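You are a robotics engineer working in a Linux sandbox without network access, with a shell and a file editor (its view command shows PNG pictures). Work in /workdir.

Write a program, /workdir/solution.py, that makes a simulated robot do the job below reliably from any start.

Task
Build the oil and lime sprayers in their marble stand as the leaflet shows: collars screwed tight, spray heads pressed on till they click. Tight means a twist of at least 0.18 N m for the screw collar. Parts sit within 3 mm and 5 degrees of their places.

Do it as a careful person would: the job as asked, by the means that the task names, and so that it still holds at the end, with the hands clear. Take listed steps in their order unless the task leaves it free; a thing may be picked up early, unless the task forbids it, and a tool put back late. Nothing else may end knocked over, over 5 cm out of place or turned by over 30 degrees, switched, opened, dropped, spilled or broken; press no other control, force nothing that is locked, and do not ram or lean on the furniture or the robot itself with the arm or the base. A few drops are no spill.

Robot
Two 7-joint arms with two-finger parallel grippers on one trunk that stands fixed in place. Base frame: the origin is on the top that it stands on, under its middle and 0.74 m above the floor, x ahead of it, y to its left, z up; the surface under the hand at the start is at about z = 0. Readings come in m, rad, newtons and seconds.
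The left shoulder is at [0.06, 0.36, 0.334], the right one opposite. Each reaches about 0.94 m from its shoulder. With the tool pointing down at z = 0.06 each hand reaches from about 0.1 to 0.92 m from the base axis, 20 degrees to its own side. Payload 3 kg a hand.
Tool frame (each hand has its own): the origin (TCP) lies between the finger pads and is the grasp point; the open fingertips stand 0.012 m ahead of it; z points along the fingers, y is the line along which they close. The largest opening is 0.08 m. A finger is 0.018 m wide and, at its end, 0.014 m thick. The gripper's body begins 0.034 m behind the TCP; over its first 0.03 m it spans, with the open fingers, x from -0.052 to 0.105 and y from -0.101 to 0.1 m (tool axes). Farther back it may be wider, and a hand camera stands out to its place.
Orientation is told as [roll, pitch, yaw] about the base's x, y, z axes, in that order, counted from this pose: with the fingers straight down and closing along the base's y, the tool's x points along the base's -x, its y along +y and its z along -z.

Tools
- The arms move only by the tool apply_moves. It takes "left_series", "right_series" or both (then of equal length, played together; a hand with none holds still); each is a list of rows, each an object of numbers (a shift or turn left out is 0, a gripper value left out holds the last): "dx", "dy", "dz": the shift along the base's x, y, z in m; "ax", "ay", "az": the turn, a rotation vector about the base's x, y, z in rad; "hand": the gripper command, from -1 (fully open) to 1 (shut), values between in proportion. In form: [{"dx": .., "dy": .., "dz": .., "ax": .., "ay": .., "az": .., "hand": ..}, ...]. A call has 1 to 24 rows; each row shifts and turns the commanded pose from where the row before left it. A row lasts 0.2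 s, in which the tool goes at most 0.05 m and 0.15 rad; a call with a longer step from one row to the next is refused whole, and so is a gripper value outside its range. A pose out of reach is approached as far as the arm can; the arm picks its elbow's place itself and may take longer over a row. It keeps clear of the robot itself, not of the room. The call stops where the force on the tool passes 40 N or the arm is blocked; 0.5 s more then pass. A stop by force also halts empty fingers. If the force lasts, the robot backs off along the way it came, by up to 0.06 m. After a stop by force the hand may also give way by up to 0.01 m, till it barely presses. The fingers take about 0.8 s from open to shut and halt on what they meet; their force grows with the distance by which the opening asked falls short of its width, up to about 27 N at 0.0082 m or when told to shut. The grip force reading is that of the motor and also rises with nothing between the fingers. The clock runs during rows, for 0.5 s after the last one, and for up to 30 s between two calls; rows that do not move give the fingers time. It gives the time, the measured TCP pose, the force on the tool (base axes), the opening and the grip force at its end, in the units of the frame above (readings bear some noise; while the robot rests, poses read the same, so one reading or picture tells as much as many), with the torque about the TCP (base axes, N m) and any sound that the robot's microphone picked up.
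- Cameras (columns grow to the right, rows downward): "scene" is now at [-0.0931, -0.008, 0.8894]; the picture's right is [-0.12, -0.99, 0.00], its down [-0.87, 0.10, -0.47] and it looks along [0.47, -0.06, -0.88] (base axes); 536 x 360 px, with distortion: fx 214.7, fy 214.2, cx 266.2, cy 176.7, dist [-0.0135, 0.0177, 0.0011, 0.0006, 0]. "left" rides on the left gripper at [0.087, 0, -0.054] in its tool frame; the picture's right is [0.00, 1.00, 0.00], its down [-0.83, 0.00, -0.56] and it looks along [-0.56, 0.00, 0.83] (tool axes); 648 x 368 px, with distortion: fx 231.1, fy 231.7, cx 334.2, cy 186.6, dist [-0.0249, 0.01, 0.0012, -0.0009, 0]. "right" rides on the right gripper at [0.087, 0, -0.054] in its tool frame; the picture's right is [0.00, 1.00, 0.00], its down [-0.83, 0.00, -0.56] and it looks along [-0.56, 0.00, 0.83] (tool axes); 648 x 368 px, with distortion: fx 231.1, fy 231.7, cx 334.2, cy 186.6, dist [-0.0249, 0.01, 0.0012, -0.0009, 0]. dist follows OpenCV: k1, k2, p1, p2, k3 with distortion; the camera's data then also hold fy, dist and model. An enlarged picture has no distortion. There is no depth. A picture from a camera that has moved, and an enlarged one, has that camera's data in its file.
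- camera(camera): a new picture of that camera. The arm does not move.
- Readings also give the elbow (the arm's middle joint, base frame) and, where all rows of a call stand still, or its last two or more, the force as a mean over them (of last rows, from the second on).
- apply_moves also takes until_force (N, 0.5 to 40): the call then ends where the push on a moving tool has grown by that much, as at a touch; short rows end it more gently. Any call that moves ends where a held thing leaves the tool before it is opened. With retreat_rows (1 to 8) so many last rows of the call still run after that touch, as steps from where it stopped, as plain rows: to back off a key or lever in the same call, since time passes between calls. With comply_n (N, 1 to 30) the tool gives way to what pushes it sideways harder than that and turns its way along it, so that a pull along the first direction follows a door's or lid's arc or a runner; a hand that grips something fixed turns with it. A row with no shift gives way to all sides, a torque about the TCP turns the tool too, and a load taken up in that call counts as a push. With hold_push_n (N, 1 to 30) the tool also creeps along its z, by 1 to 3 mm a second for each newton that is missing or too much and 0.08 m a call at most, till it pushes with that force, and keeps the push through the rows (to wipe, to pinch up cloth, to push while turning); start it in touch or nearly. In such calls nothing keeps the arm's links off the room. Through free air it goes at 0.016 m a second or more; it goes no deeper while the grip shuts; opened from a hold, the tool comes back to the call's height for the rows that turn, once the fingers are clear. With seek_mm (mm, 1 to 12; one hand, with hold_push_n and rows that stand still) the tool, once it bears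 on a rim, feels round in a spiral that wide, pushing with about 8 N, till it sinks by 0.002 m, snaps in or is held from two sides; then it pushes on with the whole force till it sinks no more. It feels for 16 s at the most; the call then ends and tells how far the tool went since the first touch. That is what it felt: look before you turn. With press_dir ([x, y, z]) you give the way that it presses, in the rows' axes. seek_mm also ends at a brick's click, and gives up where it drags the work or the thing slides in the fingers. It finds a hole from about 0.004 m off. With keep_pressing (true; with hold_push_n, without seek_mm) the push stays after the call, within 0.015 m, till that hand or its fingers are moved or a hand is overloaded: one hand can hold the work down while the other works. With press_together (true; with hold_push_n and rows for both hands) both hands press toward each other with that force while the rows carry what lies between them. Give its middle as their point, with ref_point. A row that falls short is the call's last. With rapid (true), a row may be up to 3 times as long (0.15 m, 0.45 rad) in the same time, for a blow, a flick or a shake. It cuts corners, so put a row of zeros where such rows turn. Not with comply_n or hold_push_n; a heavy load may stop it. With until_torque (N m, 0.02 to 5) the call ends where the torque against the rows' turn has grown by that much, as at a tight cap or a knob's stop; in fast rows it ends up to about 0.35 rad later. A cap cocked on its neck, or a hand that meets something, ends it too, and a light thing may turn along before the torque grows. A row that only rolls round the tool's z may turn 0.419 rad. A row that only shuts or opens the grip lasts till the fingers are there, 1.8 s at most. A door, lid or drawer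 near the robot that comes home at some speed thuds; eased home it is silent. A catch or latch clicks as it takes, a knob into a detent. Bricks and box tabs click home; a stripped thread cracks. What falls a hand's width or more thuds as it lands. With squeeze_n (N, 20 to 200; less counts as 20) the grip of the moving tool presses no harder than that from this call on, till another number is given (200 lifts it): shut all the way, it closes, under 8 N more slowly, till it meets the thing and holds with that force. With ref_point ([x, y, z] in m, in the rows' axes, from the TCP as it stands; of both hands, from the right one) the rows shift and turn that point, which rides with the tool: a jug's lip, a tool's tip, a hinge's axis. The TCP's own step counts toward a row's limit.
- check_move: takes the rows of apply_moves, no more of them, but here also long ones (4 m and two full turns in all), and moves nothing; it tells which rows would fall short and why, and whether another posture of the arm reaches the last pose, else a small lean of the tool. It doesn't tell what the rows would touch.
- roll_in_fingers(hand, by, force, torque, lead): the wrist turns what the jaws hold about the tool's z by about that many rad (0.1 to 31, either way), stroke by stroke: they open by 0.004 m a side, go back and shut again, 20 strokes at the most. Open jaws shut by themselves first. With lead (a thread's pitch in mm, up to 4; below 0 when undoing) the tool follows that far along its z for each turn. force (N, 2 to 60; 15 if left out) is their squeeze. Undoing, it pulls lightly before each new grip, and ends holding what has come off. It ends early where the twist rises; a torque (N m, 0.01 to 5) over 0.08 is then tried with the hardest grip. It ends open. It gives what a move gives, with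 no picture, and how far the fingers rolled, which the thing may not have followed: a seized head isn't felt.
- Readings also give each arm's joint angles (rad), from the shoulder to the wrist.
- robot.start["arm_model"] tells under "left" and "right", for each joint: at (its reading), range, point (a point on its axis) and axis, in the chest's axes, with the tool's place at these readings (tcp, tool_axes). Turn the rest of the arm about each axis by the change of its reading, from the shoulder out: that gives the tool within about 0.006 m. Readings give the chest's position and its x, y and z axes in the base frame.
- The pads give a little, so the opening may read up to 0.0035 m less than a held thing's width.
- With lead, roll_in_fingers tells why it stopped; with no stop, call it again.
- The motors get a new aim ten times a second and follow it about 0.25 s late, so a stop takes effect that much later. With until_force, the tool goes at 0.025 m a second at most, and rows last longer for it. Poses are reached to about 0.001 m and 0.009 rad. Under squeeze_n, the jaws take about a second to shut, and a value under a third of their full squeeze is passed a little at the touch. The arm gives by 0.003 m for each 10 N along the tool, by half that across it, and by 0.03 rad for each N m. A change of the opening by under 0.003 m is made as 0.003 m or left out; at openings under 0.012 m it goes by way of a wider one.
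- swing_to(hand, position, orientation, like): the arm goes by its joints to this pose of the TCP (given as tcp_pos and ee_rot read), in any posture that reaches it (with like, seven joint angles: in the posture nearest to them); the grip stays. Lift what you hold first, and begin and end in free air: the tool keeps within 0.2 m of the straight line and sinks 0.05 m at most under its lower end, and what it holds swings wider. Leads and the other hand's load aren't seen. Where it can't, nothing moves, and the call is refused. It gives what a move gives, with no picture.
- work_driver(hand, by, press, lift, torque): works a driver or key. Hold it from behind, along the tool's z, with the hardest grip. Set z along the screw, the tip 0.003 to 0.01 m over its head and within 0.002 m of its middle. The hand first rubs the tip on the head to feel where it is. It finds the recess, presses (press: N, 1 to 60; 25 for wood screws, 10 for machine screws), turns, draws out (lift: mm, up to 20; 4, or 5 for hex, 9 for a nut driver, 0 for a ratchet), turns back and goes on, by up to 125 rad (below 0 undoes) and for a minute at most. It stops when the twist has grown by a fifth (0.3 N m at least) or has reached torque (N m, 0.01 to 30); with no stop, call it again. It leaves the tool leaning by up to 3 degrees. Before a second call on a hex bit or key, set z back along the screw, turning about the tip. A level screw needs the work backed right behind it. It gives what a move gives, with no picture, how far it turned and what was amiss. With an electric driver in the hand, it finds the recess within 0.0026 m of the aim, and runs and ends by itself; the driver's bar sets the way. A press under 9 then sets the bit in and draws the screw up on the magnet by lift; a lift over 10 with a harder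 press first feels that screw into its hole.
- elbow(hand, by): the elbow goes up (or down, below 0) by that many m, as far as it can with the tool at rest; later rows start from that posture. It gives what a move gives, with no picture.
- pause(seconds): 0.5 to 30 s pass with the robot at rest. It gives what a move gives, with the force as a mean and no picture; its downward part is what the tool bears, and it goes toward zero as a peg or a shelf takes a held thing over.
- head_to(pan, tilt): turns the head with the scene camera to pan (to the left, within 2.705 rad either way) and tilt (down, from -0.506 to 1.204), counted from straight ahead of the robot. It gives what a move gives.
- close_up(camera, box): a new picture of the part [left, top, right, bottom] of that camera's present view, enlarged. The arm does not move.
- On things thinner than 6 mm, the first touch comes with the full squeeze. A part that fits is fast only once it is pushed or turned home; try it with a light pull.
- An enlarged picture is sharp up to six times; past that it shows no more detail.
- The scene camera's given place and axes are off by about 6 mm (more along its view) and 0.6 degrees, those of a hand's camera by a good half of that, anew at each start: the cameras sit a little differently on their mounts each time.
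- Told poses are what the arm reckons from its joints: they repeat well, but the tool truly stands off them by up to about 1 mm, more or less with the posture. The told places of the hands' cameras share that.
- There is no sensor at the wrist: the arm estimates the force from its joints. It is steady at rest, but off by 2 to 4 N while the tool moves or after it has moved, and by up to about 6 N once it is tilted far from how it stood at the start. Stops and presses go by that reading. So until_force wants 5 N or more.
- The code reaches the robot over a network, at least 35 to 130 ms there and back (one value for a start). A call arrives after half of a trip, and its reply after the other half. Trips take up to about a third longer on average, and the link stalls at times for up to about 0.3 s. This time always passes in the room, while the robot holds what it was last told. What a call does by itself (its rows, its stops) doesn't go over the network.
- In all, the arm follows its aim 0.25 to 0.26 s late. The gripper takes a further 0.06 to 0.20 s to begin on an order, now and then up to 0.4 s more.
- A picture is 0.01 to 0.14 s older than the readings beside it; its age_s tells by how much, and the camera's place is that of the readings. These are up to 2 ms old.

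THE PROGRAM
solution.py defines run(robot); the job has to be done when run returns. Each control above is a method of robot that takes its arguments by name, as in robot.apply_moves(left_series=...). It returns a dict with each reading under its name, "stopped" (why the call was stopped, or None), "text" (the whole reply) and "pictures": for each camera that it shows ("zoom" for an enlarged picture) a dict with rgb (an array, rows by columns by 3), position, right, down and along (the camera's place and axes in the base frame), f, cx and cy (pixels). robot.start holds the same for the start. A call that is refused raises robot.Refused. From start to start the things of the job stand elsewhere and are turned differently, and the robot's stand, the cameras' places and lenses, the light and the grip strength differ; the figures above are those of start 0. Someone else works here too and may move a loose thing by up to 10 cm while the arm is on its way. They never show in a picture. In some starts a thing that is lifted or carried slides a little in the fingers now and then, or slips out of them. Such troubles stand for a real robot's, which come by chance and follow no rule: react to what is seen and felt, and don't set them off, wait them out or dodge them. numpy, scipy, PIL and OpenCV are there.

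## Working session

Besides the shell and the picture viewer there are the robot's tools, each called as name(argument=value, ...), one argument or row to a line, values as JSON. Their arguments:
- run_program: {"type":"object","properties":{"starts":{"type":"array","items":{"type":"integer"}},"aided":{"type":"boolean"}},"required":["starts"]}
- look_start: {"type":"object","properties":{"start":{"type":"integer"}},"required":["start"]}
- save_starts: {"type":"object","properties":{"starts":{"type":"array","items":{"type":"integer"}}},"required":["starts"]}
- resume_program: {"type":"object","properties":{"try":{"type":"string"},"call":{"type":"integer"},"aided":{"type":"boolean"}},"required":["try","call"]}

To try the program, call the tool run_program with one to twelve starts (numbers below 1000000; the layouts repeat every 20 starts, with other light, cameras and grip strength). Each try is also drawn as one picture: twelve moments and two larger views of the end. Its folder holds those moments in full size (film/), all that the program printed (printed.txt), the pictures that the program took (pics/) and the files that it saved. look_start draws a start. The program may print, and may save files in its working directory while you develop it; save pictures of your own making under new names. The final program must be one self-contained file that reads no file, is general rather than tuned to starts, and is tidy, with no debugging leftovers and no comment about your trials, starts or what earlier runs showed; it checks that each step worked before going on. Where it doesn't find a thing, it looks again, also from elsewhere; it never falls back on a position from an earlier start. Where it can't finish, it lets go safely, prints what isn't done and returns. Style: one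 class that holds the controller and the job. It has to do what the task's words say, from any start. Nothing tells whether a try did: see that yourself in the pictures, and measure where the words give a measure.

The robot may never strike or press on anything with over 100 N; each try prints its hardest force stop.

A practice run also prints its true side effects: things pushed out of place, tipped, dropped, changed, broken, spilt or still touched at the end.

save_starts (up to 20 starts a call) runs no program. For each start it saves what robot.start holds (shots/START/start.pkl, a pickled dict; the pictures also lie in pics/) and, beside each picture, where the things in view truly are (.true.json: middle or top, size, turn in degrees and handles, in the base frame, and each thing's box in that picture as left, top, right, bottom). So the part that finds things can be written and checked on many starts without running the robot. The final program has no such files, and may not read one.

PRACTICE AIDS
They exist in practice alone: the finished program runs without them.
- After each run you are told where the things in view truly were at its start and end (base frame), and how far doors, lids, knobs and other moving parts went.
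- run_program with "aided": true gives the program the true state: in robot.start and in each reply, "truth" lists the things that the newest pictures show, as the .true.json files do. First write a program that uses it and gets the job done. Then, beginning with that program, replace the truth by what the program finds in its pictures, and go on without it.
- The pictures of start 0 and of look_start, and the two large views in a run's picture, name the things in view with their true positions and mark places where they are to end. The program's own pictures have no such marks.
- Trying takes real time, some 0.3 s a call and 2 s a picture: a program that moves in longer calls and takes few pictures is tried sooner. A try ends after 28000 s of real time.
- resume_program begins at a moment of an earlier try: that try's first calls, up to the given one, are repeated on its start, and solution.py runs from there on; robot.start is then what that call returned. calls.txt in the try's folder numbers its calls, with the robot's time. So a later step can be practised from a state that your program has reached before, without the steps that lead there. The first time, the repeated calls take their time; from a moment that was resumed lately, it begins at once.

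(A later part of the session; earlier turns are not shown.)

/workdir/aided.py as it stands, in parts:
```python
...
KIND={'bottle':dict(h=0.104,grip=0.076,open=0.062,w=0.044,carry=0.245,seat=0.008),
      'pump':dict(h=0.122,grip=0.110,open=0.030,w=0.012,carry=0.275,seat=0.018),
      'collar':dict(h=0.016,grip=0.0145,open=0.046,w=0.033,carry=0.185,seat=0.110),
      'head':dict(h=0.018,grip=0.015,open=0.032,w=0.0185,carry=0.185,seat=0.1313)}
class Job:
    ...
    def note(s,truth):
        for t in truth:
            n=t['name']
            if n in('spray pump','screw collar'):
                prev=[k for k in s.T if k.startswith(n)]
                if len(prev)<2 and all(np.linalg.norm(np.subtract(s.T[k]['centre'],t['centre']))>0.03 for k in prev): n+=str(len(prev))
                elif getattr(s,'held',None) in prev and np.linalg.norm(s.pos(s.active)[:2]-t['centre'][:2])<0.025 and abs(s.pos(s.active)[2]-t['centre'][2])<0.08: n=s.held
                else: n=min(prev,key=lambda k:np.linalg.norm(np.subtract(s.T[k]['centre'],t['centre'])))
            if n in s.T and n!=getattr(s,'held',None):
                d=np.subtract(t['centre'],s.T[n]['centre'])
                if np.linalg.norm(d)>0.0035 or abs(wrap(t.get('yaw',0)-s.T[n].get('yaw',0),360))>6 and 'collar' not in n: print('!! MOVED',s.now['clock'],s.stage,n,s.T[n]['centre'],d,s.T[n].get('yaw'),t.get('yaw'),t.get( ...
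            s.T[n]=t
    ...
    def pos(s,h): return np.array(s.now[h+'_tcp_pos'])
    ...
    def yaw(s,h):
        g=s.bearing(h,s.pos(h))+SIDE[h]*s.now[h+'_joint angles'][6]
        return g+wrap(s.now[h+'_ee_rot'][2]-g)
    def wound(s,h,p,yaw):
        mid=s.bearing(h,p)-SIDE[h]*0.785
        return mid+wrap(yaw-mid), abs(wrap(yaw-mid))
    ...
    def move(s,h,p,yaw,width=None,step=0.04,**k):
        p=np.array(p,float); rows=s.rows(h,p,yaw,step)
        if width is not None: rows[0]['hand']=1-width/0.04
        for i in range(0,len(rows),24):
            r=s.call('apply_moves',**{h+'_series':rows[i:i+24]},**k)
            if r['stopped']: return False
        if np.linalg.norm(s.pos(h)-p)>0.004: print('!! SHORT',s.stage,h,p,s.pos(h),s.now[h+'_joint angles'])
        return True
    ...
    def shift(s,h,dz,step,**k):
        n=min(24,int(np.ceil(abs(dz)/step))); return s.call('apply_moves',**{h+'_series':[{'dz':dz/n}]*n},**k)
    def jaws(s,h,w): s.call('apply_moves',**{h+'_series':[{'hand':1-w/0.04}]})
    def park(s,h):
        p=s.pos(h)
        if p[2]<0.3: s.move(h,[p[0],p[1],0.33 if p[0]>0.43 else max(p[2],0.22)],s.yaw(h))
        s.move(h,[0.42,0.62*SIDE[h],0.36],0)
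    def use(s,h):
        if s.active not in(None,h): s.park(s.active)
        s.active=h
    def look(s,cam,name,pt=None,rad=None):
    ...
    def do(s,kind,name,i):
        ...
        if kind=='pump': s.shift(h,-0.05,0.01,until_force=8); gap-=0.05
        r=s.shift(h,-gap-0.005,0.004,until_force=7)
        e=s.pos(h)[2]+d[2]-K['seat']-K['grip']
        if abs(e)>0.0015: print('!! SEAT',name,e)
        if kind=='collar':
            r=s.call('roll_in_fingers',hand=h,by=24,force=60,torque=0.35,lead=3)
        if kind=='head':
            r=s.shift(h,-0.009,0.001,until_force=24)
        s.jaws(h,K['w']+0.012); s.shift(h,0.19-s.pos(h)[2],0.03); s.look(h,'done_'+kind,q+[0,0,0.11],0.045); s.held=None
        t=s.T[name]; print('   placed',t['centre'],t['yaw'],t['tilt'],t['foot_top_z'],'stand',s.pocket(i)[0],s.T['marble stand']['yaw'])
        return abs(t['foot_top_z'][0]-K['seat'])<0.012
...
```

```bash
cd /workdir && cat mont.py && cat lib0.py && cat shots/0/pics/*scene.true.json | head -150; ls shots/0 shots/0/pics; cat runs/013*/printed.txt | head -120
```

```text
import sys,cv2,numpy as np
def mont(fs,out,cols=2,w=648,h=368):
    ims=[]
    for f in fs:
        i=cv2.imread(f) if isinstance(f,str) else f
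        s=min(w/i.shape[1],h/i.shape[0]); j=cv2.resize(i,None,fx=s,fy=s,interpolation=cv2.INTER_AREA if s<1 else cv2.INTER_CUBIC)
        c=np.zeros((h,w,3),np.uint8); c[:j.shape[0],:j.shape[1]]=j[:h,:w]
        if isinstance(f,str): cv2.putText(c,f.split('/')[-1][:-4],(3,12),0,0.45,(0,0,255),1)
        ims.append(c)
    while len(ims)%cols: ims.append(np.zeros((h,w,3),np.uint8))
    cv2.imwrite(out,np.vstack([np.hstack(ims[i:i+cols]) for i in range(0,len(ims),cols)]))
if __name__=='__main__':
    cols=int(sys.argv[1]); w=int(sys.argv[2]); mont(sys.argv[3:],'my/m.png',cols,w,int(w*368/648))
import numpy as np, cv2, time, pickle
from scipy.spatial.transform import Rotation as Rot
R0=np.diag([-1.,1,-1])
def Rof(rpy): return Rot.from_euler('xyz',rpy).as_matrix()@R0
class B:
    def __init__(s,robot):
        s.r=robot; s.last=robot.start; s.n=0
    def pose(s,h): return np.array(s.last[h+'_tcp_pos']),np.array(s.last[h+'_ee_rot'])
    def plan(s,h,p,rpy,step=0.04,turn=0.14):
        p0,r0=s.pose(h)
        d=np.array(p)-p0
        rv=Rot.from_matrix(Rof(rpy)@Rof(r0).T).as_rotvec()
        return d,rv,max(1,int(np.ceil(max(np.linalg.norm(d)/step,np.linalg.norm(rv)/turn))))
    def call(s,name,**k):
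        t=time.time(); r=getattr(s.r,name)(**k)
        if 'left_tcp_pos' in r or 'right_tcp_pos' in r: s.last={**s.last,**r}
        s.reply=r
        return r
    def go(s,h,p,rpy=(0,0,0),hand=None,step=0.04,**kw):
        d,rv,n=s.plan(h,p,rpy,step)
        row=dict(zip(['dx','dy','dz','ax','ay','az'],map(float,np.r_[d,rv]/n)))
        if hand is not None: row['hand']=hand
        while n>0:
            m=min(n,24); n-=m
            r=s.call('apply_moves',**{h+'_series':[row]*m},**kw)
            if r['stopped']: print('STOP',r['stopped']); break
        s.show(h,'go %s'%np.round(p,4))
        return r
    def show(s,h,tag=''):
        l=s.last
        print(tag,h,'t',l['clock'],l[h+'_tcp_pos'],l[h+'_ee_rot'],'F',l[h+'_contact_force'],'T',l[h+'_ft_torque'],'w',l[h+'_gripper_width'],l[h+'_grasp_force'],'q',l[h+'_joint angles'])
    def campose(s,h):
        p,r=s.pose(h); R=Rof(r)
        return p+R@np.array([0.087,0,-0.054]), R@np.array([0,1,0.]), R@np.array([-0.8273,0,-0.5618]), R@np.array([-0.5618,0,0.8273])
    def zoom(s,h,pt,rad,name=None):
        c,ri,do,al=s.campose(h); v=np.array(pt)-c; z=v@al
        u=334.2+231.1*(v@ri)/z; w=186.6+231.7*(v@do)/z; hh=231*rad/z; ww=hh*648/368
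        box=[int(max(0,u-ww)),int(max(0,w-hh)),int(min(648,u+ww)),int(min(368,w+hh))]
        r=s.r.close_up(camera=h,box=box)
        pic=r['pictures']['zoom']
        if name: pickle.dump((pic,s.last.get(h+'_tcp_pos'),s.last.get(h+'_ee_rot'),r.get('truth')),open(name+'.pkl','wb'))
        return pic
    def truth(s,name):
        return [t for t in s.r.start['truth'] if t['name']==name]
    def snap(s,h,name,box=None):
        r=s.r.camera(camera=h) if box is None else s.r.close_up(camera=h,box=box)
        pic=r['pictures'][h if box is None else 'zoom']
        pickle.dump((pic,{k:v for k,v in s.last.items() if k not in('pictures','text','truth','arm_model')},r.get('truth')),open(name+'.pkl','wb'))
    def grip(s,h,v,**kw):
        r=s.call('apply_moves',**{h+'_series':[{'hand':v}]},**kw); s.show(h,'grip'); return r
    def rel(s,h,d,n,tag='rel',**kw):
        d=np.r_[d,np.zeros(6-len(d))]
        row=dict(zip(['dx','dy','dz','ax','ay','az'],map(float,d/n)))
        r=s.call('apply_moves',**{h+'_series':[row]*n},**kw); s.say(h,tag,r); return r
    def say(s,h,tag,r):
        l=s.last
        extra=[x for x in r['text'].split('\n') if not x.startswith(('left','right','chest','head pan','clock'))]
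        print(tag,'t',l['clock'],l[h+'_tcp_pos'],l[h+'_ee_rot'],'F',l[h+'_contact_force'],'Tz',l[h+'_ft_torque'][2],'w',l[h+'_gripper_width'],extra)
    def fine(s,h,p,yaw):
        for k in range(3):
            d,rv,n=s.plan(h,p,(0,0,yaw))
            if np.linalg.norm(d)<0.0005: break
            s.call('apply_moves',**{h+'_series':[dict(zip(['dx','dy','dz','ax','ay','az'],map(float,np.r_[d,rv]/n)))]*n+[{}]})
    def tr(s,*keys):
        return [(t['name'],t['centre'],t.get('yaw'),t.get('tilt'),t.get('foot_top_z')) for t in s.last['truth'] if any(k in t['name'] for k in keys)]
def W(w): return 1-2*w/0.08
{"time_s": 0.0, "things": [{"name": "marble stand", "centre": [0.35, -0.095, 0.015], "size": [0.156, 0.08, 0.03], "yaw": -141.0, "tilt": 0, "foot_top_z": [0.0, 0.03], "box": [259, 163, 295, 197]}, {"name": "oil sprayer bottle", "centre": [0.365, 0.17, 0.056], "size": [0.044, 0.044, 0.104], "yaw": -90.0, "tilt": 0, "foot_top_z": [0.004, 0.108], "box": [210, 170, 224, 187]}, {"name": "spray pump", "centre": [0.358, -0.26, 0.074], "size": [0.025, 0.025, 0.122], "yaw": -81.0, "tilt": 0, "foot_top_z": [0.013, 0.135], "box": [311, 160, 318, 174]}, {"name": "lime juice bottle", "centre": [0.365, 0.08, 0.056], "size": [0.044, 0.044, 0.104], "yaw": -90.0, "tilt": 0, "foot_top_z": [0.004, 0.108], "box": [232, 168, 243, 186]}, {"name": "spray pump", "centre": [0.369, -0.331, 0.074], "size": [0.025, 0.025, 0.122], "yaw": -81.0, "tilt": 0, "foot_top_z": [0.013, 0.135], "box": [325, 156, 334, 171]}, {"name": "screw collar", "centre": [0.269, -0.27, 0.012], "size": [0.034, 0.034, 0.016], "yaw": -81.0, "tilt": 0, "foot_top_z": [0.004, 0.02], "box": [313, 187, 321, 196]}, {"name": "screw collar", "centre": [0.281, -0.349, 0.012], "size": [0.034, 0.034, 0.016], "yaw": -81.0, "tilt": 0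, "foot_top_z": [0.004, 0.02], "box": [330, 183, 338, 191]}, {"name": "green spray head", "centre": [0.277, 0.165, 0.013], "size": [0.019, 0.019, 0.018], "yaw": -90.0, "tilt": 0, "foot_top_z": [0.004, 0.022], "box": [218, 197, 223, 203]}, {"name": "orange napkin", "centre": [0.464, -0.525, 0.019], "corners": [[0.342, -0.527, 0.001], [0.444, -0.645, 0.001], [0.568, -0.581, 0.006], [0.387, -0.42, 0.001]], "top_z": 0.068, "own_corners": [[0.527, -0.49, 0.018], [0.559, -0.611, 0.021], [0.444, -0.645, 0.001], [0.387, -0.42, 0.001]], "lies_open": 0.38, "box": [343, 132, 383, 173]}, {"name": "pump holder", "centre": [0.364, -0.295, 0.056], "size": [0.146, 0.06, 0.103], "yaw": -81.0, "tilt": 0, "foot_top_z": [0.004, 0.107], "box": [302, 155, 339, 182]}, {"name": "sprayer leaflet", "centre": [0.566, -0.146, 0.133], "size": [0.42, 0.193, 0.265], "yaw": -87.0, "tilt": 0, "foot_top_z": [0.0, 0.265], "box": [232, 88, 330, 164]}, {"name": "black tray", "centre": [0.319, -0.302, 0.007], "size": [0.18, 0.2, 0.013], "yaw": -81.0, "tilt": 0, "foot_top_z": [0.0, 0.013], "box": [297, 164, 348, 205]}]}shots/0:
pics
start.pkl

shots/0/pics:
000_left.json
000_left.png
000_left.true.json
000_right.json
000_right.png
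000_right.true.json
000_scene.json
000_scene.png
000_scene.true.json
6.3 oil sprayer bottle right yaw 1.57 1.19 clear 0.058 0.048
   placed [0.284, -0.103, 0.06] -112.0 0 [0.008, 0.112] stand [ 0.2833 -0.1039  0.    ] 158.0
33.1 lime juice bottle left yaw 0.00 -0.38 clear 0.067 0.043
   placed [0.215, -0.076, 0.06] -112.0 0 [0.008, 0.112] stand [ 0.2147 -0.0761  0.    ] 158.0
61.1 spray pump0 left yaw 0.10 -1.95 clear 0.016 0.138
   placed [0.284, -0.104, 0.079] 158.0 0 [0.018, 0.14] stand [ 0.2833 -0.1039  0.    ] 158.0
88.0 spray pump1 left yaw 0.10 -1.95 clear 0.064 0.018
!! MOVED 115.0 insert spray pump0 [0.284, -0.104, 0.079] [-0.069  0.028  0.   ] 158.0 159.0 0
   placed [0.216, -0.075, 0.226] 158.0 0 [0.165, 0.287] stand [ 0.2147 -0.0761  0.    ] 158.0
```

```bash
cd /workdir && python3 mont.py 2 648 start0/pics/000_scene.png start0/pics/000_left.png start0/pics/000_right.png; ls runs/013_start19 runs/013_start19/pics | head -150
```

```text
runs/013_start19:
calls.txt
film
film.png
pics
printed.txt
solution.py
v001_scene0.pkl
v002_sceneL.pkl
v003_sceneR.pkl
v004_scene.pkl
v005_far_bottle.pkl
v006_near_bottle.pkl
v007_at_bottle.pkl
v008_held_bottle.pkl
v009_stand_bottle.pkl
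v010_held_bottle.pkl
v011_held_bottle.pkl
v012_done_bottle.pkl
v013_scene.pkl
v014_far_bottle.pkl
v015_near_bottle.pkl
v016_at_bottle.pkl
v017_held_bottle.pkl
v018_stand_bottle.pkl
v019_held_bottle.pkl
v020_held_bottle.pkl
v021_done_bottle.pkl
v022_scene.pkl
v023_far_pump.pkl
v024_near_pump.pkl
v025_at_pump.pkl
v026_held_pump.pkl
v027_stand_pump.pkl
v028_held_pump.pkl
v029_held_pump.pkl
v030_done_pump.pkl
v031_scene.pkl
v032_far_pump.pkl
v033_near_pump.pkl
v034_at_pump.pkl
v035_held_pump.pkl
v036_stand_pump.pkl
v037_held_pump.pkl
v038_held_pump.pkl
v039_done_pump.pkl

runs/013_start19/pics:
000_left.json
000_left.png
000_right.json
000_right.png
000_scene.json
000_scene.png
004_zoom.json
004_zoom.png
005_zoom.json
005_zoom.png
006_zoom.json
006_zoom.png
007_zoom.json
007_zoom.png
010_right.json
010_right.png
012_zoom.json
012_zoom.png
018_zoom.json
018_zoom.png
021_zoom.json
021_zoom.png
024_zoom.json
024_zoom.png
025_zoom.json
025_zoom.png
026_zoom.json
026_zoom.png
034_zoom.json
034_zoom.png
035_zoom.json
035_zoom.png
040_left.json
040_left.png
042_zoom.json
042_zoom.png
048_zoom.json
048_zoom.png
052_zoom.json
052_zoom.png
054_zoom.json
054_zoom.png
055_zoom.json
055_zoom.png
056_zoom.json
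056_zoom.png
062_zoom.json
062_zoom.png
063_zoom.json
063_zoom.png
067_left.json
067_left.png
069_zoom.json
069_zoom.png
075_zoom.json
075_zoom.png
079_zoom.json
079_zoom.png
081_zoom.json
081_zoom.png
082_zoom.json
082_zoom.png
083_zoom.json
083_zoom.png
093_zoom.json
093_zoom.png
094_zoom.json
094_zoom.png
098_left.json
098_left.png
100_zoom.json
100_zoom.png
103_zoom.json
103_zoom.png
107_zoom.json
107_zoom.png
109_zoom.json
109_zoom.png
110_zoom.json
110_zoom.png
111_zoom.json
111_zoom.png
120_zoom.json
120_zoom.png
```

View /workdir/my/m.png

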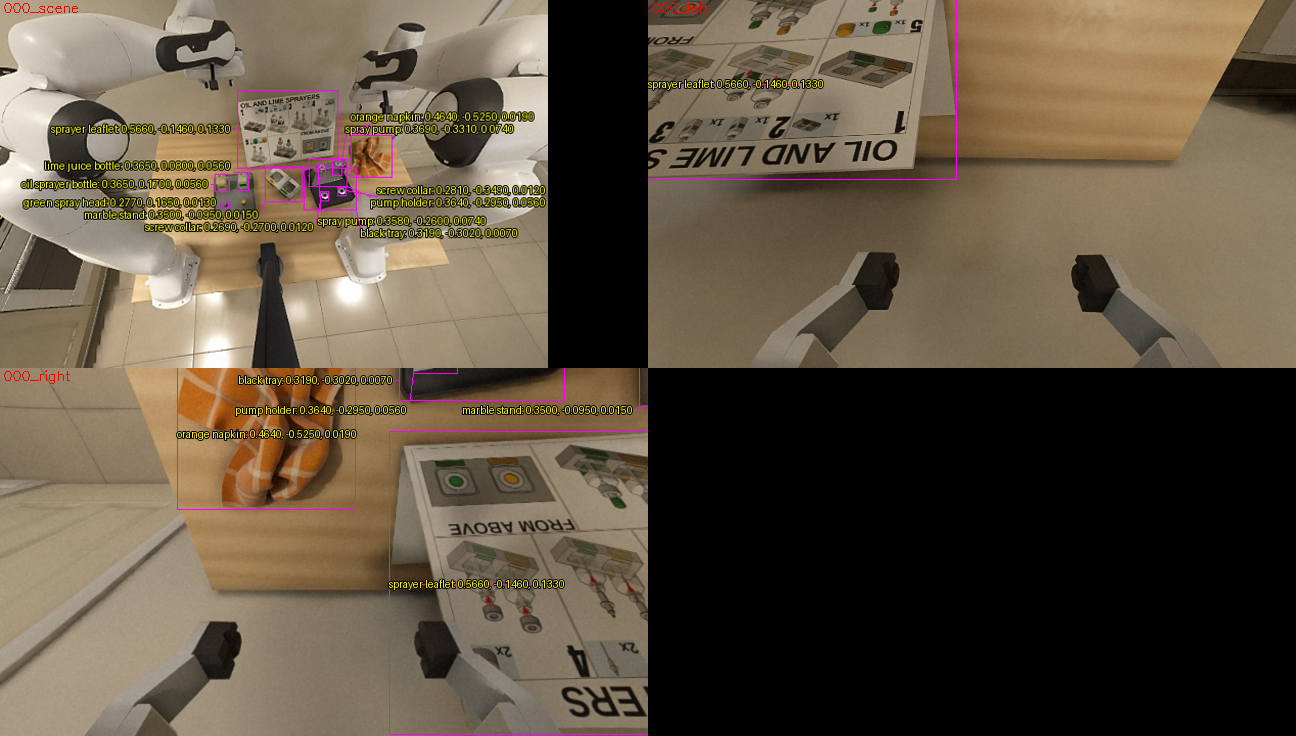

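```bash
cd /workdir && python3 - <<'E'
s=open('aided.py').read()
old=s[s.index("                elif getattr(s,'held',None) in prev"):s.index("            if n in s.T and n!=getattr")]
new='''                else:
                    def where(k):
                        if k==getattr(s,'held',None): K=KIND[s.kind]; return s.pos(s.active)+[0,0,K['h']/2-K['grip']]
                        return np.array(s.T[k]['centre'])
                    n=min(prev,key=lambda k:np.linalg.norm(where(k)-t['centre']))
'''
s=s.replace(old,new)
s=s.replace("s.jaws(h,K['w']+0.012); s.shift(h,0.19-s.pos(h)[2],0.03); s.look(h,'done_'+kind,q+[0,0,0.11],0.045); s.held=None",
"s.jaws(h,K['w']+0.012); s.held=None; s.T[name]=dict(s.T[name],centre=[q[0],q[1],K['seat']+K['h']/2-(0.009 if kind=='collar' else 0)],yaw=np.degrees(b),fresh=1); s.shift(h,0.19-s.pos(h)[2],0.03); s.look(h,'done_'+kind,q+[0,0,0.11],0.045)")
s=s.replace("if n in s.T and n!=getattr(s,'held',None):","if n in s.T and n!=getattr(s,'held',None) and 'fresh' not in s.T[n]:")
open('aided.py','w').write(s)
E
cp aided.py solution.py
```

```text
(no output)
```

run_program(
  starts=[1,2,3,4,5,6],
  aided=true,
)

```text
start 1: the program ran to its end; ended at 385 s after 220 calls; force stops 0; side effects: none; picture: runs/014_start1/film.png
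truly, at the start (base frame, m): marble stand middle [0.288, -0.035, 0.015], turned -14.0 degrees; oil sprayer bottle middle [0.365, 0.27, 0.056], turned -90.0 degrees; spray pump middle [0.357, -0.166, 0.074], turned -87.0 degrees; lime juice bottle middle [0.365, 0.18, 0.056], turned -90.0 degrees; spray pump middle [0.36, -0.238, 0.074], turned -87.0 degrees; screw collar middle [0.266, -0.167, 0.012], turned -87.0 degrees; yellow spray head middle [0.277, 0.185, 0.013], turned -90.0 degrees; screw collar middle [0.27, -0.246, 0.012], turned -87.0 degrees; green spray head middle [0.277, 0.265, 0.013], turned -90.0 degrees; sprayer leaflet middle [0.57, -0.005, 0.133], turned -81.0 degrees; pump holder middle [0.358, -0.202, 0.056], turned -87.0 degrees; orange napkin middle [0.464, -0.425, 0.019], its own corners [[0.526, -0.39, 0.018], [0.559, -0.511, 0.021], [0.444, -0.545, 0.001], [0.387, -0.32, 0.001]], 38% lying open; black tray middle [0.313, -0.204, 0.007], turned -87.0 degrees; grey tray middle [0.325, 0.225, 0.007], turned -90.0 degrees
truly, at the end (base frame, m): marble stand middle [0.288, -0.035, 0.015], turned -15.0 degrees; oil sprayer bottle middle [0.252, -0.026, 0.06], turned -105.0 degrees; spray pump middle [0.252, -0.026, 0.079], turned -14.0 degrees; lime juice bottle middle [0.323, -0.045, 0.06], turned -105.0 degrees; spray pump middle [0.323, -0.045, 0.079], turned 165.0 degrees; screw collar middle [0.252, -0.026, 0.109], turned -142.0 degrees; yellow spray head middle [0.252, -0.026, 0.139], turned -15.0 degrees; screw collar middle [0.323, -0.045, 0.11], turned -31.0 degrees; green spray head middle [0.323, -0.045, 0.139], turned -14.0 degrees; orange napkin middle [0.464, -0.425, 0.019], its own corners [[0.526, -0.39, 0.018], [0.559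, -0.511, 0.021], [0.444, -0.545, 0.001], [0.387, -0.32, 0.001]], 38% lying open
7.3 oil sprayer bottle right yaw 1.57 1.33 clear 0.058 0.086
   placed [0.252, -0.027, 0.06] -104.0 0 [0.008, 0.112] stand [ 0.2521 -0.026   0.    ] -14.0
35.9 lime juice bottle right yaw 0.00 -0.24 clear 0.132 0.032
   placed [0.324, -0.044, 0.06] -104.0 0 [0.008, 0.112] stand [ 0.3239 -0.044   0.    ] -14.0
62.2 spray pump0 right yaw 0.05 1.33 clear 0.016 0.091
   placed [0.252, -0.026, 0.079] -14.0 0 [0.018, 0.14] stand [ 0.2521 -0.026   0.    ] -14.0
89.3 spray pump1 left yaw 0.05 -1.82 clear 0.142 0.018
   placed [0.323, -0.044, 0.079] 166.0 0 [0.018, 0.14] stand [ 0.3239 -0.044   0.    ] -14.0
124.0 screw collar0 left yaw 0.40 -0.24 clear 0.013 0.055
  msg 226.9 insert ['fingers rolled: 18.867', 'strokes: 8', 'stopped: the twist at the wrist rose to the torque asked for']
   placed [0.251, -0.026, 0.109] -142.0 0 [0.101, 0.117] stand [ 0.2523 -0.0254  0.    ] -15.0
229.2 screw collar1 left yaw 0.40 -0.26 clear 0.014 0.053
  msg 314.7 insert ['fingers rolled: 17.279', 'strokes: 6']
   placed [0.323, -0.044, 0.11] -32.0 0 [0.102, 0.117] stand [ 0.3237 -0.0446  0.    ] -15.0
316.9 yellow spray head right yaw 0.00 1.31 clear 0.036 0.026
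  msg 350.5 insert ['heard: snap', "stopped in row 7 (right hand): the force on the tool changed by as much as was asked; the commanded pose now lies on the row's line, as far along as the tool got"]
   placed [0.252, -0.026, 0.139] -15.0 0 [0.13, 0.148] stand [ 0.2523 -0.0254  0.    ] -15.0
355.4 green spray head right yaw 0.00 1.31 clear 0.060 0.027
  msg 377.3 insert ['heard: snap']
   placed [0.323, -0.045, 0.139] -14.0 0 [0.13, 0.148] stand [ 0.3237 -0.0446  0.    ] -15.0

start 2: the program ran to its end; ended at 394 s after 220 calls; force stops 0; side effects: none; picture: runs/014_start2/film.png
truly, at the start (base frame, m): marble stand middle [0.293, 0.024, 0.015], turned -7.0 degrees; oil sprayer bottle middle [0.351, 0.253, 0.056], turned -81.0 degrees; spray pump middle [0.365, -0.167, 0.074], turned -92.0 degrees; lime juice bottle middle [0.365, 0.164, 0.056], turned -81.0 degrees; spray pump middle [0.363, -0.239, 0.074], turned -92.0 degrees; screw collar middle [0.275, -0.161, 0.012], turned -92.0 degrees; yellow spray head middle [0.277, 0.155, 0.013], turned -81.0 degrees; screw collar middle [0.273, -0.241, 0.012], turned -92.0 degrees; green spray head middle [0.265, 0.234, 0.013], turned -81.0 degrees; orange napkin middle [0.464, -0.425, 0.019], its own corners [[0.526, -0.39, 0.018], [0.559, -0.511, 0.021], [0.444, -0.545, 0.001], [0.387, -0.32, 0.001]], 38% lying open; pump holder middle [0.364, -0.203, 0.056], turned -92.0 degrees; sprayer leaflet middle [0.577, -0.003, 0.133], turned -93.0 degrees; black tray middle [0.319, -0.202, 0.007], turned -92.0 degrees; grey tray middle [0.318, 0.203, 0.007], turned -81.0 degrees
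truly, at the end (base frame, m): marble stand middle [0.293, 0.022, 0.015], turned -13.0 degrees; oil sprayer bottle middle [0.257, 0.03, 0.06], turned -102.0 degrees; spray pump middle [0.257, 0.031, 0.079], turned -11.0 degrees; lime juice bottle middle [0.329, 0.014, 0.06], turned -102.0 degrees; spray pump middle [0.329, 0.015, 0.079], turned 169.0 degrees; screw collar middle [0.257, 0.03, 0.109], turned -87.0 degrees; yellow spray head middle [0.257, 0.031, 0.139], turned -12.0 degrees; screw collar middle [0.329, 0.014, 0.109], turned -148.0 degrees; green spray head middle [0.329, 0.015, 0.139], turned -13.0 degrees; orange napkin middle [0.464, -0.425, 0.019], its own corners [[0.526, -0.39, 0.018], [0.559, -0.511, 0.021], [0.444, -0.545, 0.001], [0.387, -0.32, 0.001]], 38% lying open
5.7 oil sprayer bottle right yaw 1.73 1.45 clear 0.058 0.097
   placed [0.257, 0.029, 0.06] -97.0 0 [0.008, 0.112] stand [0.2563 0.0285 0.    ] -7.0
32.5 lime juice bottle right yaw 0.16 -0.12 clear 0.095 0.043
   placed [0.33, 0.02, 0.06] -97.0 0 [0.008, 0.112] stand [0.3297 0.0195 0.    ] -7.0
57.8 spray pump0 right yaw -0.03 1.45 clear 0.016 0.097
   placed [0.257, 0.029, 0.079] -6.0 0 [0.018, 0.14] stand [0.2563 0.0285 0.    ] -7.0
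84.6 spray pump1 left yaw -0.03 -1.69 clear 0.148 0.017
   placed [0.33, 0.02, 0.079] 173.0 0 [0.018, 0.14] stand [0.3297 0.0195 0.    ] -7.0
119.3 screw collar0 left yaw -0.56 -0.12 clear 0.015 0.055
  msg 218.7 insert ['fingers rolled: 18.902', 'strokes: 8', 'stopped: the twist at the wrist rose to the torque asked for']
!! MOVED 220.8 insert lime juice bottle [0.33, 0.02, 0.06] [ 0.    -0.005  0.   ] -97.0 -101.0 0
!! MOVED 220.8 insert spray pump1 [0.33, 0.02, 0.079] [-0.001 -0.005  0.   ] 173.0 170.0 0
   placed [0.256, 0.029, 0.109] -87.0 0 [0.101, 0.117] stand [0.2567 0.0291 0.    ] -11.0
220.8 screw collar1 left yaw 0.49 -0.19 clear 0.016 0.053
  msg 325.6 insert ['fingers rolled: 19.129', 'strokes: 8', 'stopped: the twist at the wrist rose to the torque asked for']
   placed [0.329, 0.014, 0.109] -148.0 0 [0.101, 0.117] stand [0.3291 0.0137 0.    ] -13.0
327.7 yellow spray head right yaw 0.51 1.69 clear 0.019 0.028
  msg 357.5 insert ['heard: snap', "stopped in row 7 (right hand): the force on the tool changed by as much as was asked; the commanded pose now lies on the row's line, as far along as the tool got"]
   placed [0.257, 0.031, 0.139] -12.0 0 [0.13, 0.148] stand [0.2569 0.0303 0.    ] -13.0
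362.5 green spray head right yaw 0.16 1.34 clear 0.074 0.027
  msg 386.2 insert ['heard: snap']
   placed [0.329, 0.015, 0.139] -13.0 0 [0.13, 0.148] stand [0.3291 0.0137 0.    ] -13.0

start 3: the program ran to its end; ended at 388 s after 213 calls; force stops 0; side effects: none; picture: runs/014_start3/film.png
truly, at the start (base frame, m): marble stand middle [0.327, -0.002, 0.015], turned -156.0 degrees; oil sprayer bottle middle [0.365, 0.238, 0.056], turned -95.0 degrees; spray pump middle [0.36, -0.162, 0.074], turned -83.0 degrees; lime juice bottle middle [0.357, 0.148, 0.056], turned -95.0 degrees; spray pump middle [0.369, -0.233, 0.074], turned -83.0 degrees; screw collar middle [0.27, -0.169, 0.012], turned -83.0 degrees; yellow spray head middle [0.27, 0.16, 0.013], turned -95.0 degrees; screw collar middle [0.28, -0.248, 0.012], turned -83.0 degrees; green spray head middle [0.277, 0.24, 0.013], turned -95.0 degrees; sprayer leaflet middle [0.559, -0.058, 0.133], turned -94.0 degrees; pump holder middle [0.364, -0.198, 0.056], turned -83.0 degrees; grey tray middle [0.321, 0.196, 0.007], turned -95.0 degrees; orange napkin middle [0.464, -0.425, 0.019], its own corners [[0.526, -0.39, 0.018], [0.559, -0.511, 0.021], [0.444, -0.545, 0.001], [0.387, -0.32, 0.001]], 38% lying open; black tray middle [0.319, -0.203, 0.007], turned -83.0 degrees
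truly, at the end (base frame, m): marble stand middle [0.327, -0.001, 0.015], turned -158.0 degrees; oil sprayer bottle middle [0.361, 0.013, 0.06], turned -69.0 degrees; spray pump middle [0.361, 0.014, 0.079], turned 20.0 degrees; lime juice bottle middle [0.293, -0.016, 0.06], turned -67.0 degrees; spray pump middle [0.294, -0.016, 0.079], turned 23.0 degrees; screw collar middle [0.361, 0.013, 0.109], turned 22.0 degrees; yellow spray head middle [0.361, 0.014, 0.139], turned -158.0 degrees; screw collar middle [0.293, -0.016, 0.109], turned -102.0 degrees; green spray head middle [0.294, -0.016, 0.139], turned -158.0 degrees; orange napkin middle [0.464, -0.425, 0.019], its own corners [[0.526, -0.39, 0.018], [0.559, -0.511, 0.021], [0.444, -0.545, 0.001], [0.387, -0.32, 0.001]], 38% lying open
6.6 oil sprayer bottle right yaw 1.48 1.99 clear 0.058 0.064
   placed [0.361, 0.013, 0.06] -66.0 0 [0.008, 0.112] stand [0.3608 0.013  0.    ] -156.0
34.2 lime juice bottle right yaw -0.09 0.42 clear 0.018 0.043
   placed [0.293, -0.016, 0.06] -66.0 0 [0.008, 0.112] stand [ 0.2932 -0.017   0.    ] -156.0
61.2 spray pump0 right yaw 0.12 1.99 clear 0.015 0.204
   placed [0.361, 0.013, 0.079] 24.0 0 [0.018, 0.14] stand [0.3608 0.013  0.    ] -156.0
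90.0 spray pump1 right yaw 0.12 1.99 clear 0.150 0.018
   placed [0.293, -0.017, 0.079] 24.0 0 [0.018, 0.14] stand [ 0.2932 -0.017   0.    ] -156.0
117.4 screw collar0 left yaw -0.40 0.42 clear 0.015 0.055
  msg 207.0 insert ['fingers rolled: 17.802', 'strokes: 6']
   placed [0.36, 0.013, 0.109] 24.0 0 [0.102, 0.117] stand [0.3608 0.013  0.    ] -156.0
209.3 screw collar1 left yaw 0.47 0.42 clear 0.014 0.051
  msg 316.2 insert ['fingers rolled: 18.937', 'strokes: 8', 'stopped: the twist at the wrist rose to the torque asked for']
   placed [0.292, -0.016, 0.109] -102.0 0 [0.101, 0.117] stand [ 0.2927 -0.0149  0.    ] -158.0
318.4 yellow spray head right yaw 0.44 -0.66 clear 0.040 0.031
!! MOVED 331.2 approach yellow spray head [0.27, 0.16, 0.013] [ 0.061 -0.013  0.   ] -95.0 -103.0 0
332.8 yellow spray head right yaw 0.65 -0.31 clear 0.017 0.038
  msg 352.7 insert ['heard: snap']
   placed [0.361, 0.014, 0.139] -158.0 0 [0.13, 0.148] stand [0.3613 0.0129 0.    ] -158.0
355.8 green spray head right yaw 0.44 -0.66 clear 0.088 0.031
  msg 379.2 insert ['heard: snap']
   placed [0.294, -0.016, 0.139] -158.0 0 [0.13, 0.148] stand [ 0.2927 -0.0149  0.    ] -158.0

start 4: the program ran to its end; ended at 251 s after 152 calls; force stops 0; side effects: none; picture: runs/014_start4/film.png
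truly, at the start (base frame, m): marble stand middle [0.28, -0.024, 0.015], turned 99.0 degrees; oil sprayer bottle middle [0.315, 0.22, 0.056], turned -90.0 degrees; spray pump middle [0.303, -0.195, 0.074], turned -73.0 degrees; lime juice bottle middle [0.315, 0.13, 0.056], turned -90.0 degrees; spray pump middle [0.325, -0.264, 0.074], turned -73.0 degrees; screw collar middle [0.216, -0.218, 0.012], turned -73.0 degrees; yellow spray head middle [0.227, 0.135, 0.013], turned -90.0 degrees; screw collar middle [0.24, -0.294, 0.012], turned -73.0 degrees; green spray head middle [0.227, 0.215, 0.013], turned -90.0 degrees; sprayer leaflet middle [0.521, -0.009, 0.133], turned -89.0 degrees; orange napkin middle [0.414, -0.475, 0.019], its own corners [[0.476, -0.44, 0.018], [0.509, -0.561, 0.021], [0.394, -0.595, 0.001], [0.337, -0.37, 0.001]], 38% lying open; pump holder middle [0.314, -0.229, 0.056], turned -73.0 degrees
truly, at the end (base frame, m): marble stand middle [0.28, -0.024, 0.015], turned 99.0 degrees; oil sprayer bottle middle [0.286, -0.06, 0.06], turned -170.0 degrees; spray pump middle [0.286, -0.061, 0.079], turned -81.0 degrees; lime juice bottle middle [0.275, 0.013, 0.06], turned 9.0 degrees; spray pump middle [0.274, 0.013, 0.079], turned -81.0 degrees; screw collar middle [0.286, -0.06, 0.109], turned -167.0 degrees; yellow spray head middle [0.227, 0.135, 0.013], turned -90.0 degrees; screw collar middle [0.24, -0.294, 0.012], turned -73.0 degrees; green spray head middle [0.227, 0.215, 0.013], turned -90.0 degrees; orange napkin middle [0.414, -0.475, 0.019], its own corners [[0.476, -0.44, 0.018], [0.509, -0.561, 0.021], [0.394, -0.595, 0.001], [0.337, -0.37, 0.001]], 38% lying open
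6.4 oil sprayer bottle right yaw 1.57 0.16 clear 0.058 0.019
   placed [0.286, -0.061, 0.06] -171.0 0 [0.008, 0.112] stand [ 0.2858 -0.0605  0.    ] 99.0
35.1 lime juice bottle right yaw 0.00 1.73 clear 0.077 0.044
   placed [0.275, 0.013, 0.06] 9.0 0 [0.008, 0.112] stand [0.2742 0.0125 0.    ] 99.0
61.4 spray pump0 left yaw 0.30 0.16 clear 0.016 0.127
   placed [0.287, -0.061, 0.079] -81.0 0 [0.018, 0.14] stand [ 0.2858 -0.0605  0.    ] 99.0
93.5 spray pump1 left yaw 0.30 0.16 clear 0.093 0.018
   placed [0.274, 0.013, 0.079] -81.0 0 [0.018, 0.14] stand [0.2742 0.0125 0.    ] 99.0
120.3 screw collar0 left yaw -0.23 -1.41 clear 0.015 0.055
!! INHAND 132.5 lifted screw collar0 [ 0.0003 -0.0002 -0.0052] tilt 0 yaw -87.0 w 0.0321
!! INHAND 135.6 over screw collar0 [-0.0004 -0.     -0.0047] tilt 0 yaw -156.0 w 0.0321
!! INHAND 136.6 near screw collar0 [-0.0011  0.0005 -0.0051] tilt 0 yaw -156.0 w 0.0321
  msg 221.7 insert ['fingers rolled: 18.902', 'strokes: 8', 'stopped: the twist at the wrist rose to the torque asked for']
   placed [0.286, -0.06, 0.109] -167.0 0 [0.101, 0.117] stand [ 0.2858 -0.0605  0.    ] 99.0
223.9 screw collar1 left yaw -0.05 0.16 clear 0.013 0.010
!! SHORT approach left [ 0.24  -0.294  0.06 ] [ 0.2402 -0.2944  0.1023] [0.607, 0.93, 0.853, 1.634, -0.817, 0.974, 1.7]
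!! SHORT grasp left [ 0.24  -0.294  0.036] [ 0.2405 -0.2942  0.1023] [0.607, 0.929, 0.853, 1.634, -0.817, 0.974, 1.7]
!! SHORT grasp left [ 0.24  -0.294  0.036] [ 0.2405 -0.2942  0.1023] [0.607, 0.929, 0.853, 1.634, -0.817, 0.974, 1.7]
!! SHORT grasp left [ 0.24  -0.294  0.036] [ 0.2405 -0.2942  0.1023] [0.607, 0.929, 0.853, 1.634, -0.817, 0.974, 1.7]
!! INHAND 241.7 lifted screw collar1 [-0.0002 -0.0002 -0.1672] tilt 0 yaw -73.0 w 0.0
!! MOVED 245.0 carry screw collar0 [0.286, -0.06, 0.109] [-0.046 -0.234 -0.097] -167.0 -73.0 0
!! INHAND 245.0 over screw collar1 [ 0.0006 -0.0725 -0.0693] tilt 0 yaw -167.0 w 0.0
!! LOST screw collar1 {'name': 'screw collar', 'centre': [0.286, -0.06, 0.109], 'size': [0.034, 0.034, 0.016], 'yaw': -167.0, 'tilt': 0, 'foot_top_z': [0.101, 0.117]}
!! MOVED 250.6 carry screw collar0 [0.24, -0.294, 0.012] [0.046 0.234 0.097] -73.0 -167.0 0
!! MOVED 250.6 carry screw collar0 [0.286, -0.06, 0.109] [-0.046 -0.234 -0.097] -167.0 -73.0 0
{'name': 'screw collar', 'centre': [0.286, -0.06, 0.109], 'size': [0.034, 0.034, 0.016], 'yaw': -167.0, 'tilt': 0, 'foot_top_z': [0.101, 0.117]}

start 5: the program ran to its end; ended at 404 s after 217 calls; force stops 0; side effects: none; picture: runs/014_start5/film.png
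truly, at the start (base frame, m): marble stand middle [0.287, -0.013, 0.015], turned 91.0 degrees; oil sprayer bottle middle [0.365, 0.261, 0.056], turned -87.0 degrees; spray pump middle [0.37, -0.169, 0.074], turned -90.0 degrees; lime juice bottle middle [0.369, 0.171, 0.056], turned -87.0 degrees; spray pump middle [0.37, -0.241, 0.074], turned -90.0 degrees; screw collar middle [0.28, -0.165, 0.012], turned -90.0 degrees; yellow spray head middle [0.281, 0.172, 0.013], turned -87.0 degrees; screw collar middle [0.28, -0.245, 0.012], turned -90.0 degrees; green spray head middle [0.277, 0.252, 0.013], turned -87.0 degrees; pump holder middle [0.37, -0.205, 0.056], turned -90.0 degrees; sprayer leaflet middle [0.561, -0.001, 0.133], turned -89.0 degrees; orange napkin middle [0.464, -0.425, 0.019], its own corners [[0.526, -0.39, 0.018], [0.559, -0.511, 0.021], [0.444, -0.545, 0.001], [0.387, -0.32, 0.001]], 38% lying open; black tray middle [0.325, -0.205, 0.007], turned -90.0 degrees; grey tray middle [0.327, 0.214, 0.007], turned -87.0 degrees
truly, at the end (base frame, m): marble stand middle [0.287, -0.013, 0.015], turned 91.0 degrees; oil sprayer bottle middle [0.287, -0.05, 0.06], turned 2.0 degrees; spray pump middle [0.287, -0.05, 0.079], turned -107.0 degrees; lime juice bottle middle [0.287, 0.024, 0.06], turned 0.0 degrees; spray pump middle [0.287, 0.024, 0.079], turned -62.0 degrees; screw collar middle [0.287, -0.05, 0.109], turned -150.0 degrees; yellow spray head middle [0.288, -0.05, 0.14], turned 97.0 degrees; screw collar middle [0.287, 0.024, 0.109], turned -122.0 degrees; green spray head middle [0.286, 0.024, 0.14], turned 79.0 degrees; orange napkin middle [0.464, -0.425, 0.019], its own corners [[0.526, -0.39, 0.018], [0.559, -0.511, 0.021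], [0.444, -0.545, 0.001], [0.387, -0.32, 0.001]], 38% lying open
7.6 oil sprayer bottle right yaw 1.62 3.16 clear 0.058 0.053
!! INHAND 23.8 lifted oil sprayer bottle [ 0.0006 -0.0005 -0.0047] tilt 0 yaw -87.0 w 0.0436
!! INHAND 27.2 over oil sprayer bottle [ 0.0001 -0.0008 -0.0041] tilt 1 yaw 0.0 w 0.0436
!! INHAND 27.2 near oil sprayer bottle [ 0.0001 -0.0008 -0.0041] tilt 0 yaw 0.0 w 0.0436
   placed [0.288, -0.05, 0.06] 0.0 0 [0.008, 0.112] stand [ 0.2876 -0.05    0.    ] 91.0
34.4 lime juice bottle right yaw 0.05 1.59 clear 0.127 0.043
   placed [0.286, 0.023, 0.06] 1.0 0 [0.008, 0.112] stand [0.2864 0.024  0.    ] 91.0
62.7 spray pump0 right yaw 0.00 0.02 clear 0.015 0.120
   placed [0.287, -0.05, 0.079] -111.0 0 [0.018, 0.14] stand [ 0.2876 -0.05    0.    ] 91.0
88.3 spray pump1 right yaw 0.00 0.02 clear 0.151 0.017
   placed [0.287, 0.023, 0.079] -62.0 0 [0.018, 0.14] stand [0.2864 0.024  0.    ] 91.0
112.8 screw collar0 left yaw -0.70 -1.55 clear 0.003 0.054
  msg 220.7 insert ['fingers rolled: 18.361', 'strokes: 8', 'stopped: the twist at the wrist rose to the torque asked for']
   placed [0.287, -0.05, 0.109] -150.0 0 [0.101, 0.117] stand [ 0.2876 -0.05    0.    ] 91.0
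222.8 screw collar1 left yaw 0.35 0.02 clear 0.014 0.010
  msg 328.5 insert ['fingers rolled: 19.548', 'strokes: 8', 'stopped: the twist at the wrist rose to the torque asked for']
   placed [0.287, 0.024, 0.109] -122.0 0 [0.101, 0.117] stand [0.2864 0.024  0.    ] 91.0
330.6 yellow spray head right yaw 0.05 3.16 clear 0.015 0.026
!! SEAT yellow spray head 0.008299999999999988
   placed [0.288, -0.05, 0.14] 97.0 0 [0.131, 0.149] stand [ 0.2876 -0.05    0.    ] 91.0
365.0 green spray head right yaw 0.05 3.16 clear 0.071 0.026
!! SEAT green spray head 0.006800000000000014
   placed [0.286, 0.024, 0.14] 79.0 0 [0.131, 0.149] stand [0.2864 0.024  0.    ] 91.0

start 6: the program ran to its end; ended at 396 s after 224 calls; force stops 0; side effects: none; picture: runs/014_start6/film.png
truly, at the start (base frame, m): marble stand middle [0.345, 0.11, 0.015], turned -14.0 degrees; oil sprayer bottle middle [0.365, 0.32, 0.056], turned -90.0 degrees; spray pump middle [0.371, -0.116, 0.074], turned -89.0 degrees; lime juice bottle middle [0.365, 0.23, 0.056], turned -90.0 degrees; spray pump middle [0.373, -0.188, 0.074], turned -89.0 degrees; screw collar middle [0.281, -0.114, 0.012], turned -89.0 degrees; yellow spray head middle [0.277, 0.235, 0.013], turned -90.0 degrees; screw collar middle [0.283, -0.194, 0.012], turned -89.0 degrees; green spray head middle [0.277, 0.315, 0.013], turned -90.0 degrees; pump holder middle [0.372, -0.152, 0.056], turned -89.0 degrees; sprayer leaflet middle [0.563, 0.118, 0.133], turned -86.0 degrees; black tray middle [0.327, -0.153, 0.007], turned -89.0 degrees; grey tray middle [0.325, 0.275, 0.007], turned -90.0 degrees; orange napkin middle [0.464, -0.375, 0.019], its own corners [[0.526, -0.34, 0.018], [0.559, -0.461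, 0.021], [0.444, -0.495, 0.001], [0.387, -0.27, 0.001]], 38% lying open
truly, at the end (base frame, m): marble stand middle [0.345, 0.111, 0.015], turned -21.0 degrees; oil sprayer bottle middle [0.31, 0.124, 0.06], turned -110.0 degrees; spray pump middle [0.309, 0.124, 0.079], turned -5.0 degrees; lime juice bottle middle [0.379, 0.098, 0.06], turned -110.0 degrees; spray pump middle [0.38, 0.099, 0.079], turned -36.0 degrees; screw collar middle [0.31, 0.124, 0.109], turned -96.0 degrees; yellow spray head middle [0.309, 0.124, 0.139], turned -19.0 degrees; screw collar middle [0.379, 0.098, 0.109], turned -145.0 degrees; green spray head middle [0.38, 0.099, 0.14], turned -25.0 degrees; orange napkin middle [0.464, -0.375, 0.019], its own corners [[0.526, -0.34, 0.018], [0.559, -0.461, 0.021], [0.444, -0.495, 0.001], [0.387, -0.27, 0.001]], 38% lying open
7.9 oil sprayer bottle right yaw 1.57 1.33 clear 0.058 0.081
   placed [0.309, 0.119, 0.06] -104.0 0 [0.008, 0.112] stand [0.3091 0.119  0.    ] -14.0
36.9 lime juice bottle right yaw 0.00 -0.24 clear 0.026 0.044
   placed [0.38, 0.102, 0.06] -104.0 0 [0.008, 0.112] stand [0.3809 0.101  0.    ] -14.0
60.6 spray pump0 right yaw 0.02 1.33 clear 0.016 0.180
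   placed [0.309, 0.12, 0.079] 1.0 0 [0.018, 0.14] stand [0.3091 0.119  0.    ] -14.0
85.0 spray pump1 right yaw 0.02 1.33 clear 0.182 0.018
   placed [0.381, 0.102, 0.079] -31.0 0 [0.018, 0.14] stand [0.3809 0.101  0.    ] -14.0
111.5 screw collar0 left yaw -0.51 -0.24 clear 0.015 0.054
  msg 218.6 insert ['fingers rolled: 18.71', 'strokes: 8', 'stopped: the twist at the wrist rose to the torque asked for']
!! MOVED 220.7 insert spray pump1 [0.381, 0.102, 0.079] [-0.002 -0.003  0.   ] -31.0 -34.0 0
   placed [0.309, 0.12, 0.109] -94.0 0 [0.101, 0.117] stand [0.3096 0.1198 0.    ] -17.0
220.7 screw collar1 left yaw 0.37 -0.30 clear 0.014 0.053
  msg 323.7 insert ['fingers rolled: 18.535', 'strokes: 8', 'stopped: the twist at the wrist rose to the torque asked for']
   placed [0.379, 0.098, 0.109] -145.0 0 [0.101, 0.117] stand [0.3795 0.0977 0.    ] -21.0
325.7 yellow spray head right yaw 1.05 2.25 clear 0.020 0.041
!! MOVED 339.8 approach yellow spray head [0.277, 0.235, 0.013] [ 0.056 -0.009  0.   ] -90.0 -75.0 0
341.2 yellow spray head right yaw 0.61 1.55 clear 0.009 0.028
  msg 359.8 insert ['heard: snap']
   placed [0.309, 0.124, 0.139] -19.0 0 [0.13, 0.148] stand [0.3105 0.1243 0.    ] -21.0
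362.4 green spray head right yaw 0.00 1.20 clear 0.036 0.028
!! SEAT green spray head 0.007299999999999987
   placed [0.38, 0.099, 0.14] -25.0 0 [0.131, 0.149] stand [0.3795 0.0977 0.    ] -21.0
```

```bash
cd /workdir
cat > t_check.py <<'E'
exec(open('/workdir/aided.py').read().split("def run(robot)")[0])
E
python3 - <<'E'
s=open('/workdir/aided.py').read().split("def run(robot)")[0]
s+='''
def run(robot):
    j=Job(robot); j.stage='x'
    for h in SIDE: j.park(h)
    import time
    f=open('log.txt','w')
    for h,p in(('left',[0.24,-0.294,0.0185]),('right',[0.24,-0.294,0.0185]),('left',[0.216,-0.218,0.0185]),('right',[0.216,-0.218,0.0185]),('right',[0.227,0.215,0.019]),('left',[0.227,0.215,0.019])):
        j.use(h); p=np.array(p)
        j.move(h,[0.36,0,0.28],0)
        for y in np.arange(-3,3.1,0.75):
            y=j.wound(h,p,y)[0]; p0=j.pos(h); up=p+[0,0,0.2]
            rows=[dict(dx=up[0]-p0[0],dy=up[1]-p0[1],dz=up[2]-p0[2],az=y-j.yaw(h)),dict(dz=-0.2)]
            rows=[{k:float(v) for k,v in r.items()} for r in rows]
            t=time.time(); r=robot.check_move(**{h+'_series':rows})
            print(h,p,round(y,2),round(time.time()-t,2),{k:v for k,v in r.items() if k!='truth'},file=f)
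'''
open('/workdir/solution.py','w').write(s)
E
```

```text
(no output)
```

run_program(
  starts=[4],
  aided=true,
)

```text
start 4: the program ran to its end; ended at 53 s after 70 calls; force stops 0; side effects: none; picture: runs/015_start4/film.png
truly, at the start (base frame, m): marble stand middle [0.28, -0.024, 0.015], turned 99.0 degrees; oil sprayer bottle middle [0.315, 0.22, 0.056], turned -90.0 degrees; spray pump middle [0.303, -0.195, 0.074], turned -73.0 degrees; lime juice bottle middle [0.315, 0.13, 0.056], turned -90.0 degrees; spray pump middle [0.325, -0.264, 0.074], turned -73.0 degrees; screw collar middle [0.216, -0.218, 0.012], turned -73.0 degrees; yellow spray head middle [0.227, 0.135, 0.013], turned -90.0 degrees; screw collar middle [0.24, -0.294, 0.012], turned -73.0 degrees; green spray head middle [0.227, 0.215, 0.013], turned -90.0 degrees; sprayer leaflet middle [0.521, -0.009, 0.133], turned -89.0 degrees; orange napkin middle [0.414, -0.475, 0.019], its own corners [[0.476, -0.44, 0.018], [0.509, -0.561, 0.021], [0.394, -0.595, 0.001], [0.337, -0.37, 0.001]], 38% lying open; pump holder middle [0.314, -0.229, 0.056], turned -73.0 degrees
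truly, at the end (base frame, m): marble stand middle [0.28, -0.024, 0.015], turned 99.0 degrees; oil sprayer bottle middle [0.315, 0.22, 0.056], turned -90.0 degrees; spray pump middle [0.303, -0.195, 0.074], turned -73.0 degrees; lime juice bottle middle [0.315, 0.13, 0.056], turned -90.0 degrees; spray pump middle [0.325, -0.264, 0.074], turned -73.0 degrees; screw collar middle [0.216, -0.218, 0.012], turned -73.0 degrees; yellow spray head middle [0.227, 0.135, 0.013], turned -90.0 degrees; screw collar middle [0.24, -0.294, 0.012], turned -73.0 degrees; green spray head middle [0.227, 0.215, 0.013], turned -90.0 degrees; sprayer leaflet middle [0.521, -0.009, 0.133], turned -89.0 degrees; pump holder middle [0.314, -0.229, 0.056], turned -73.0 degrees; grey tray middle [0.275, 0.175, 0.007], turned -90.0 degrees; orange napkin middle [0.414, -0.475, 0.019], its own corners [[0.476, -0.44, 0.018], [0.509, -0.561, 0.021], [0.394, -0.595, 0.001], [0.337, -0.37, 0.001]], 38% lying open; black tray middle [0.271, -0.243, 0.007], turned -73.0 degrees
```

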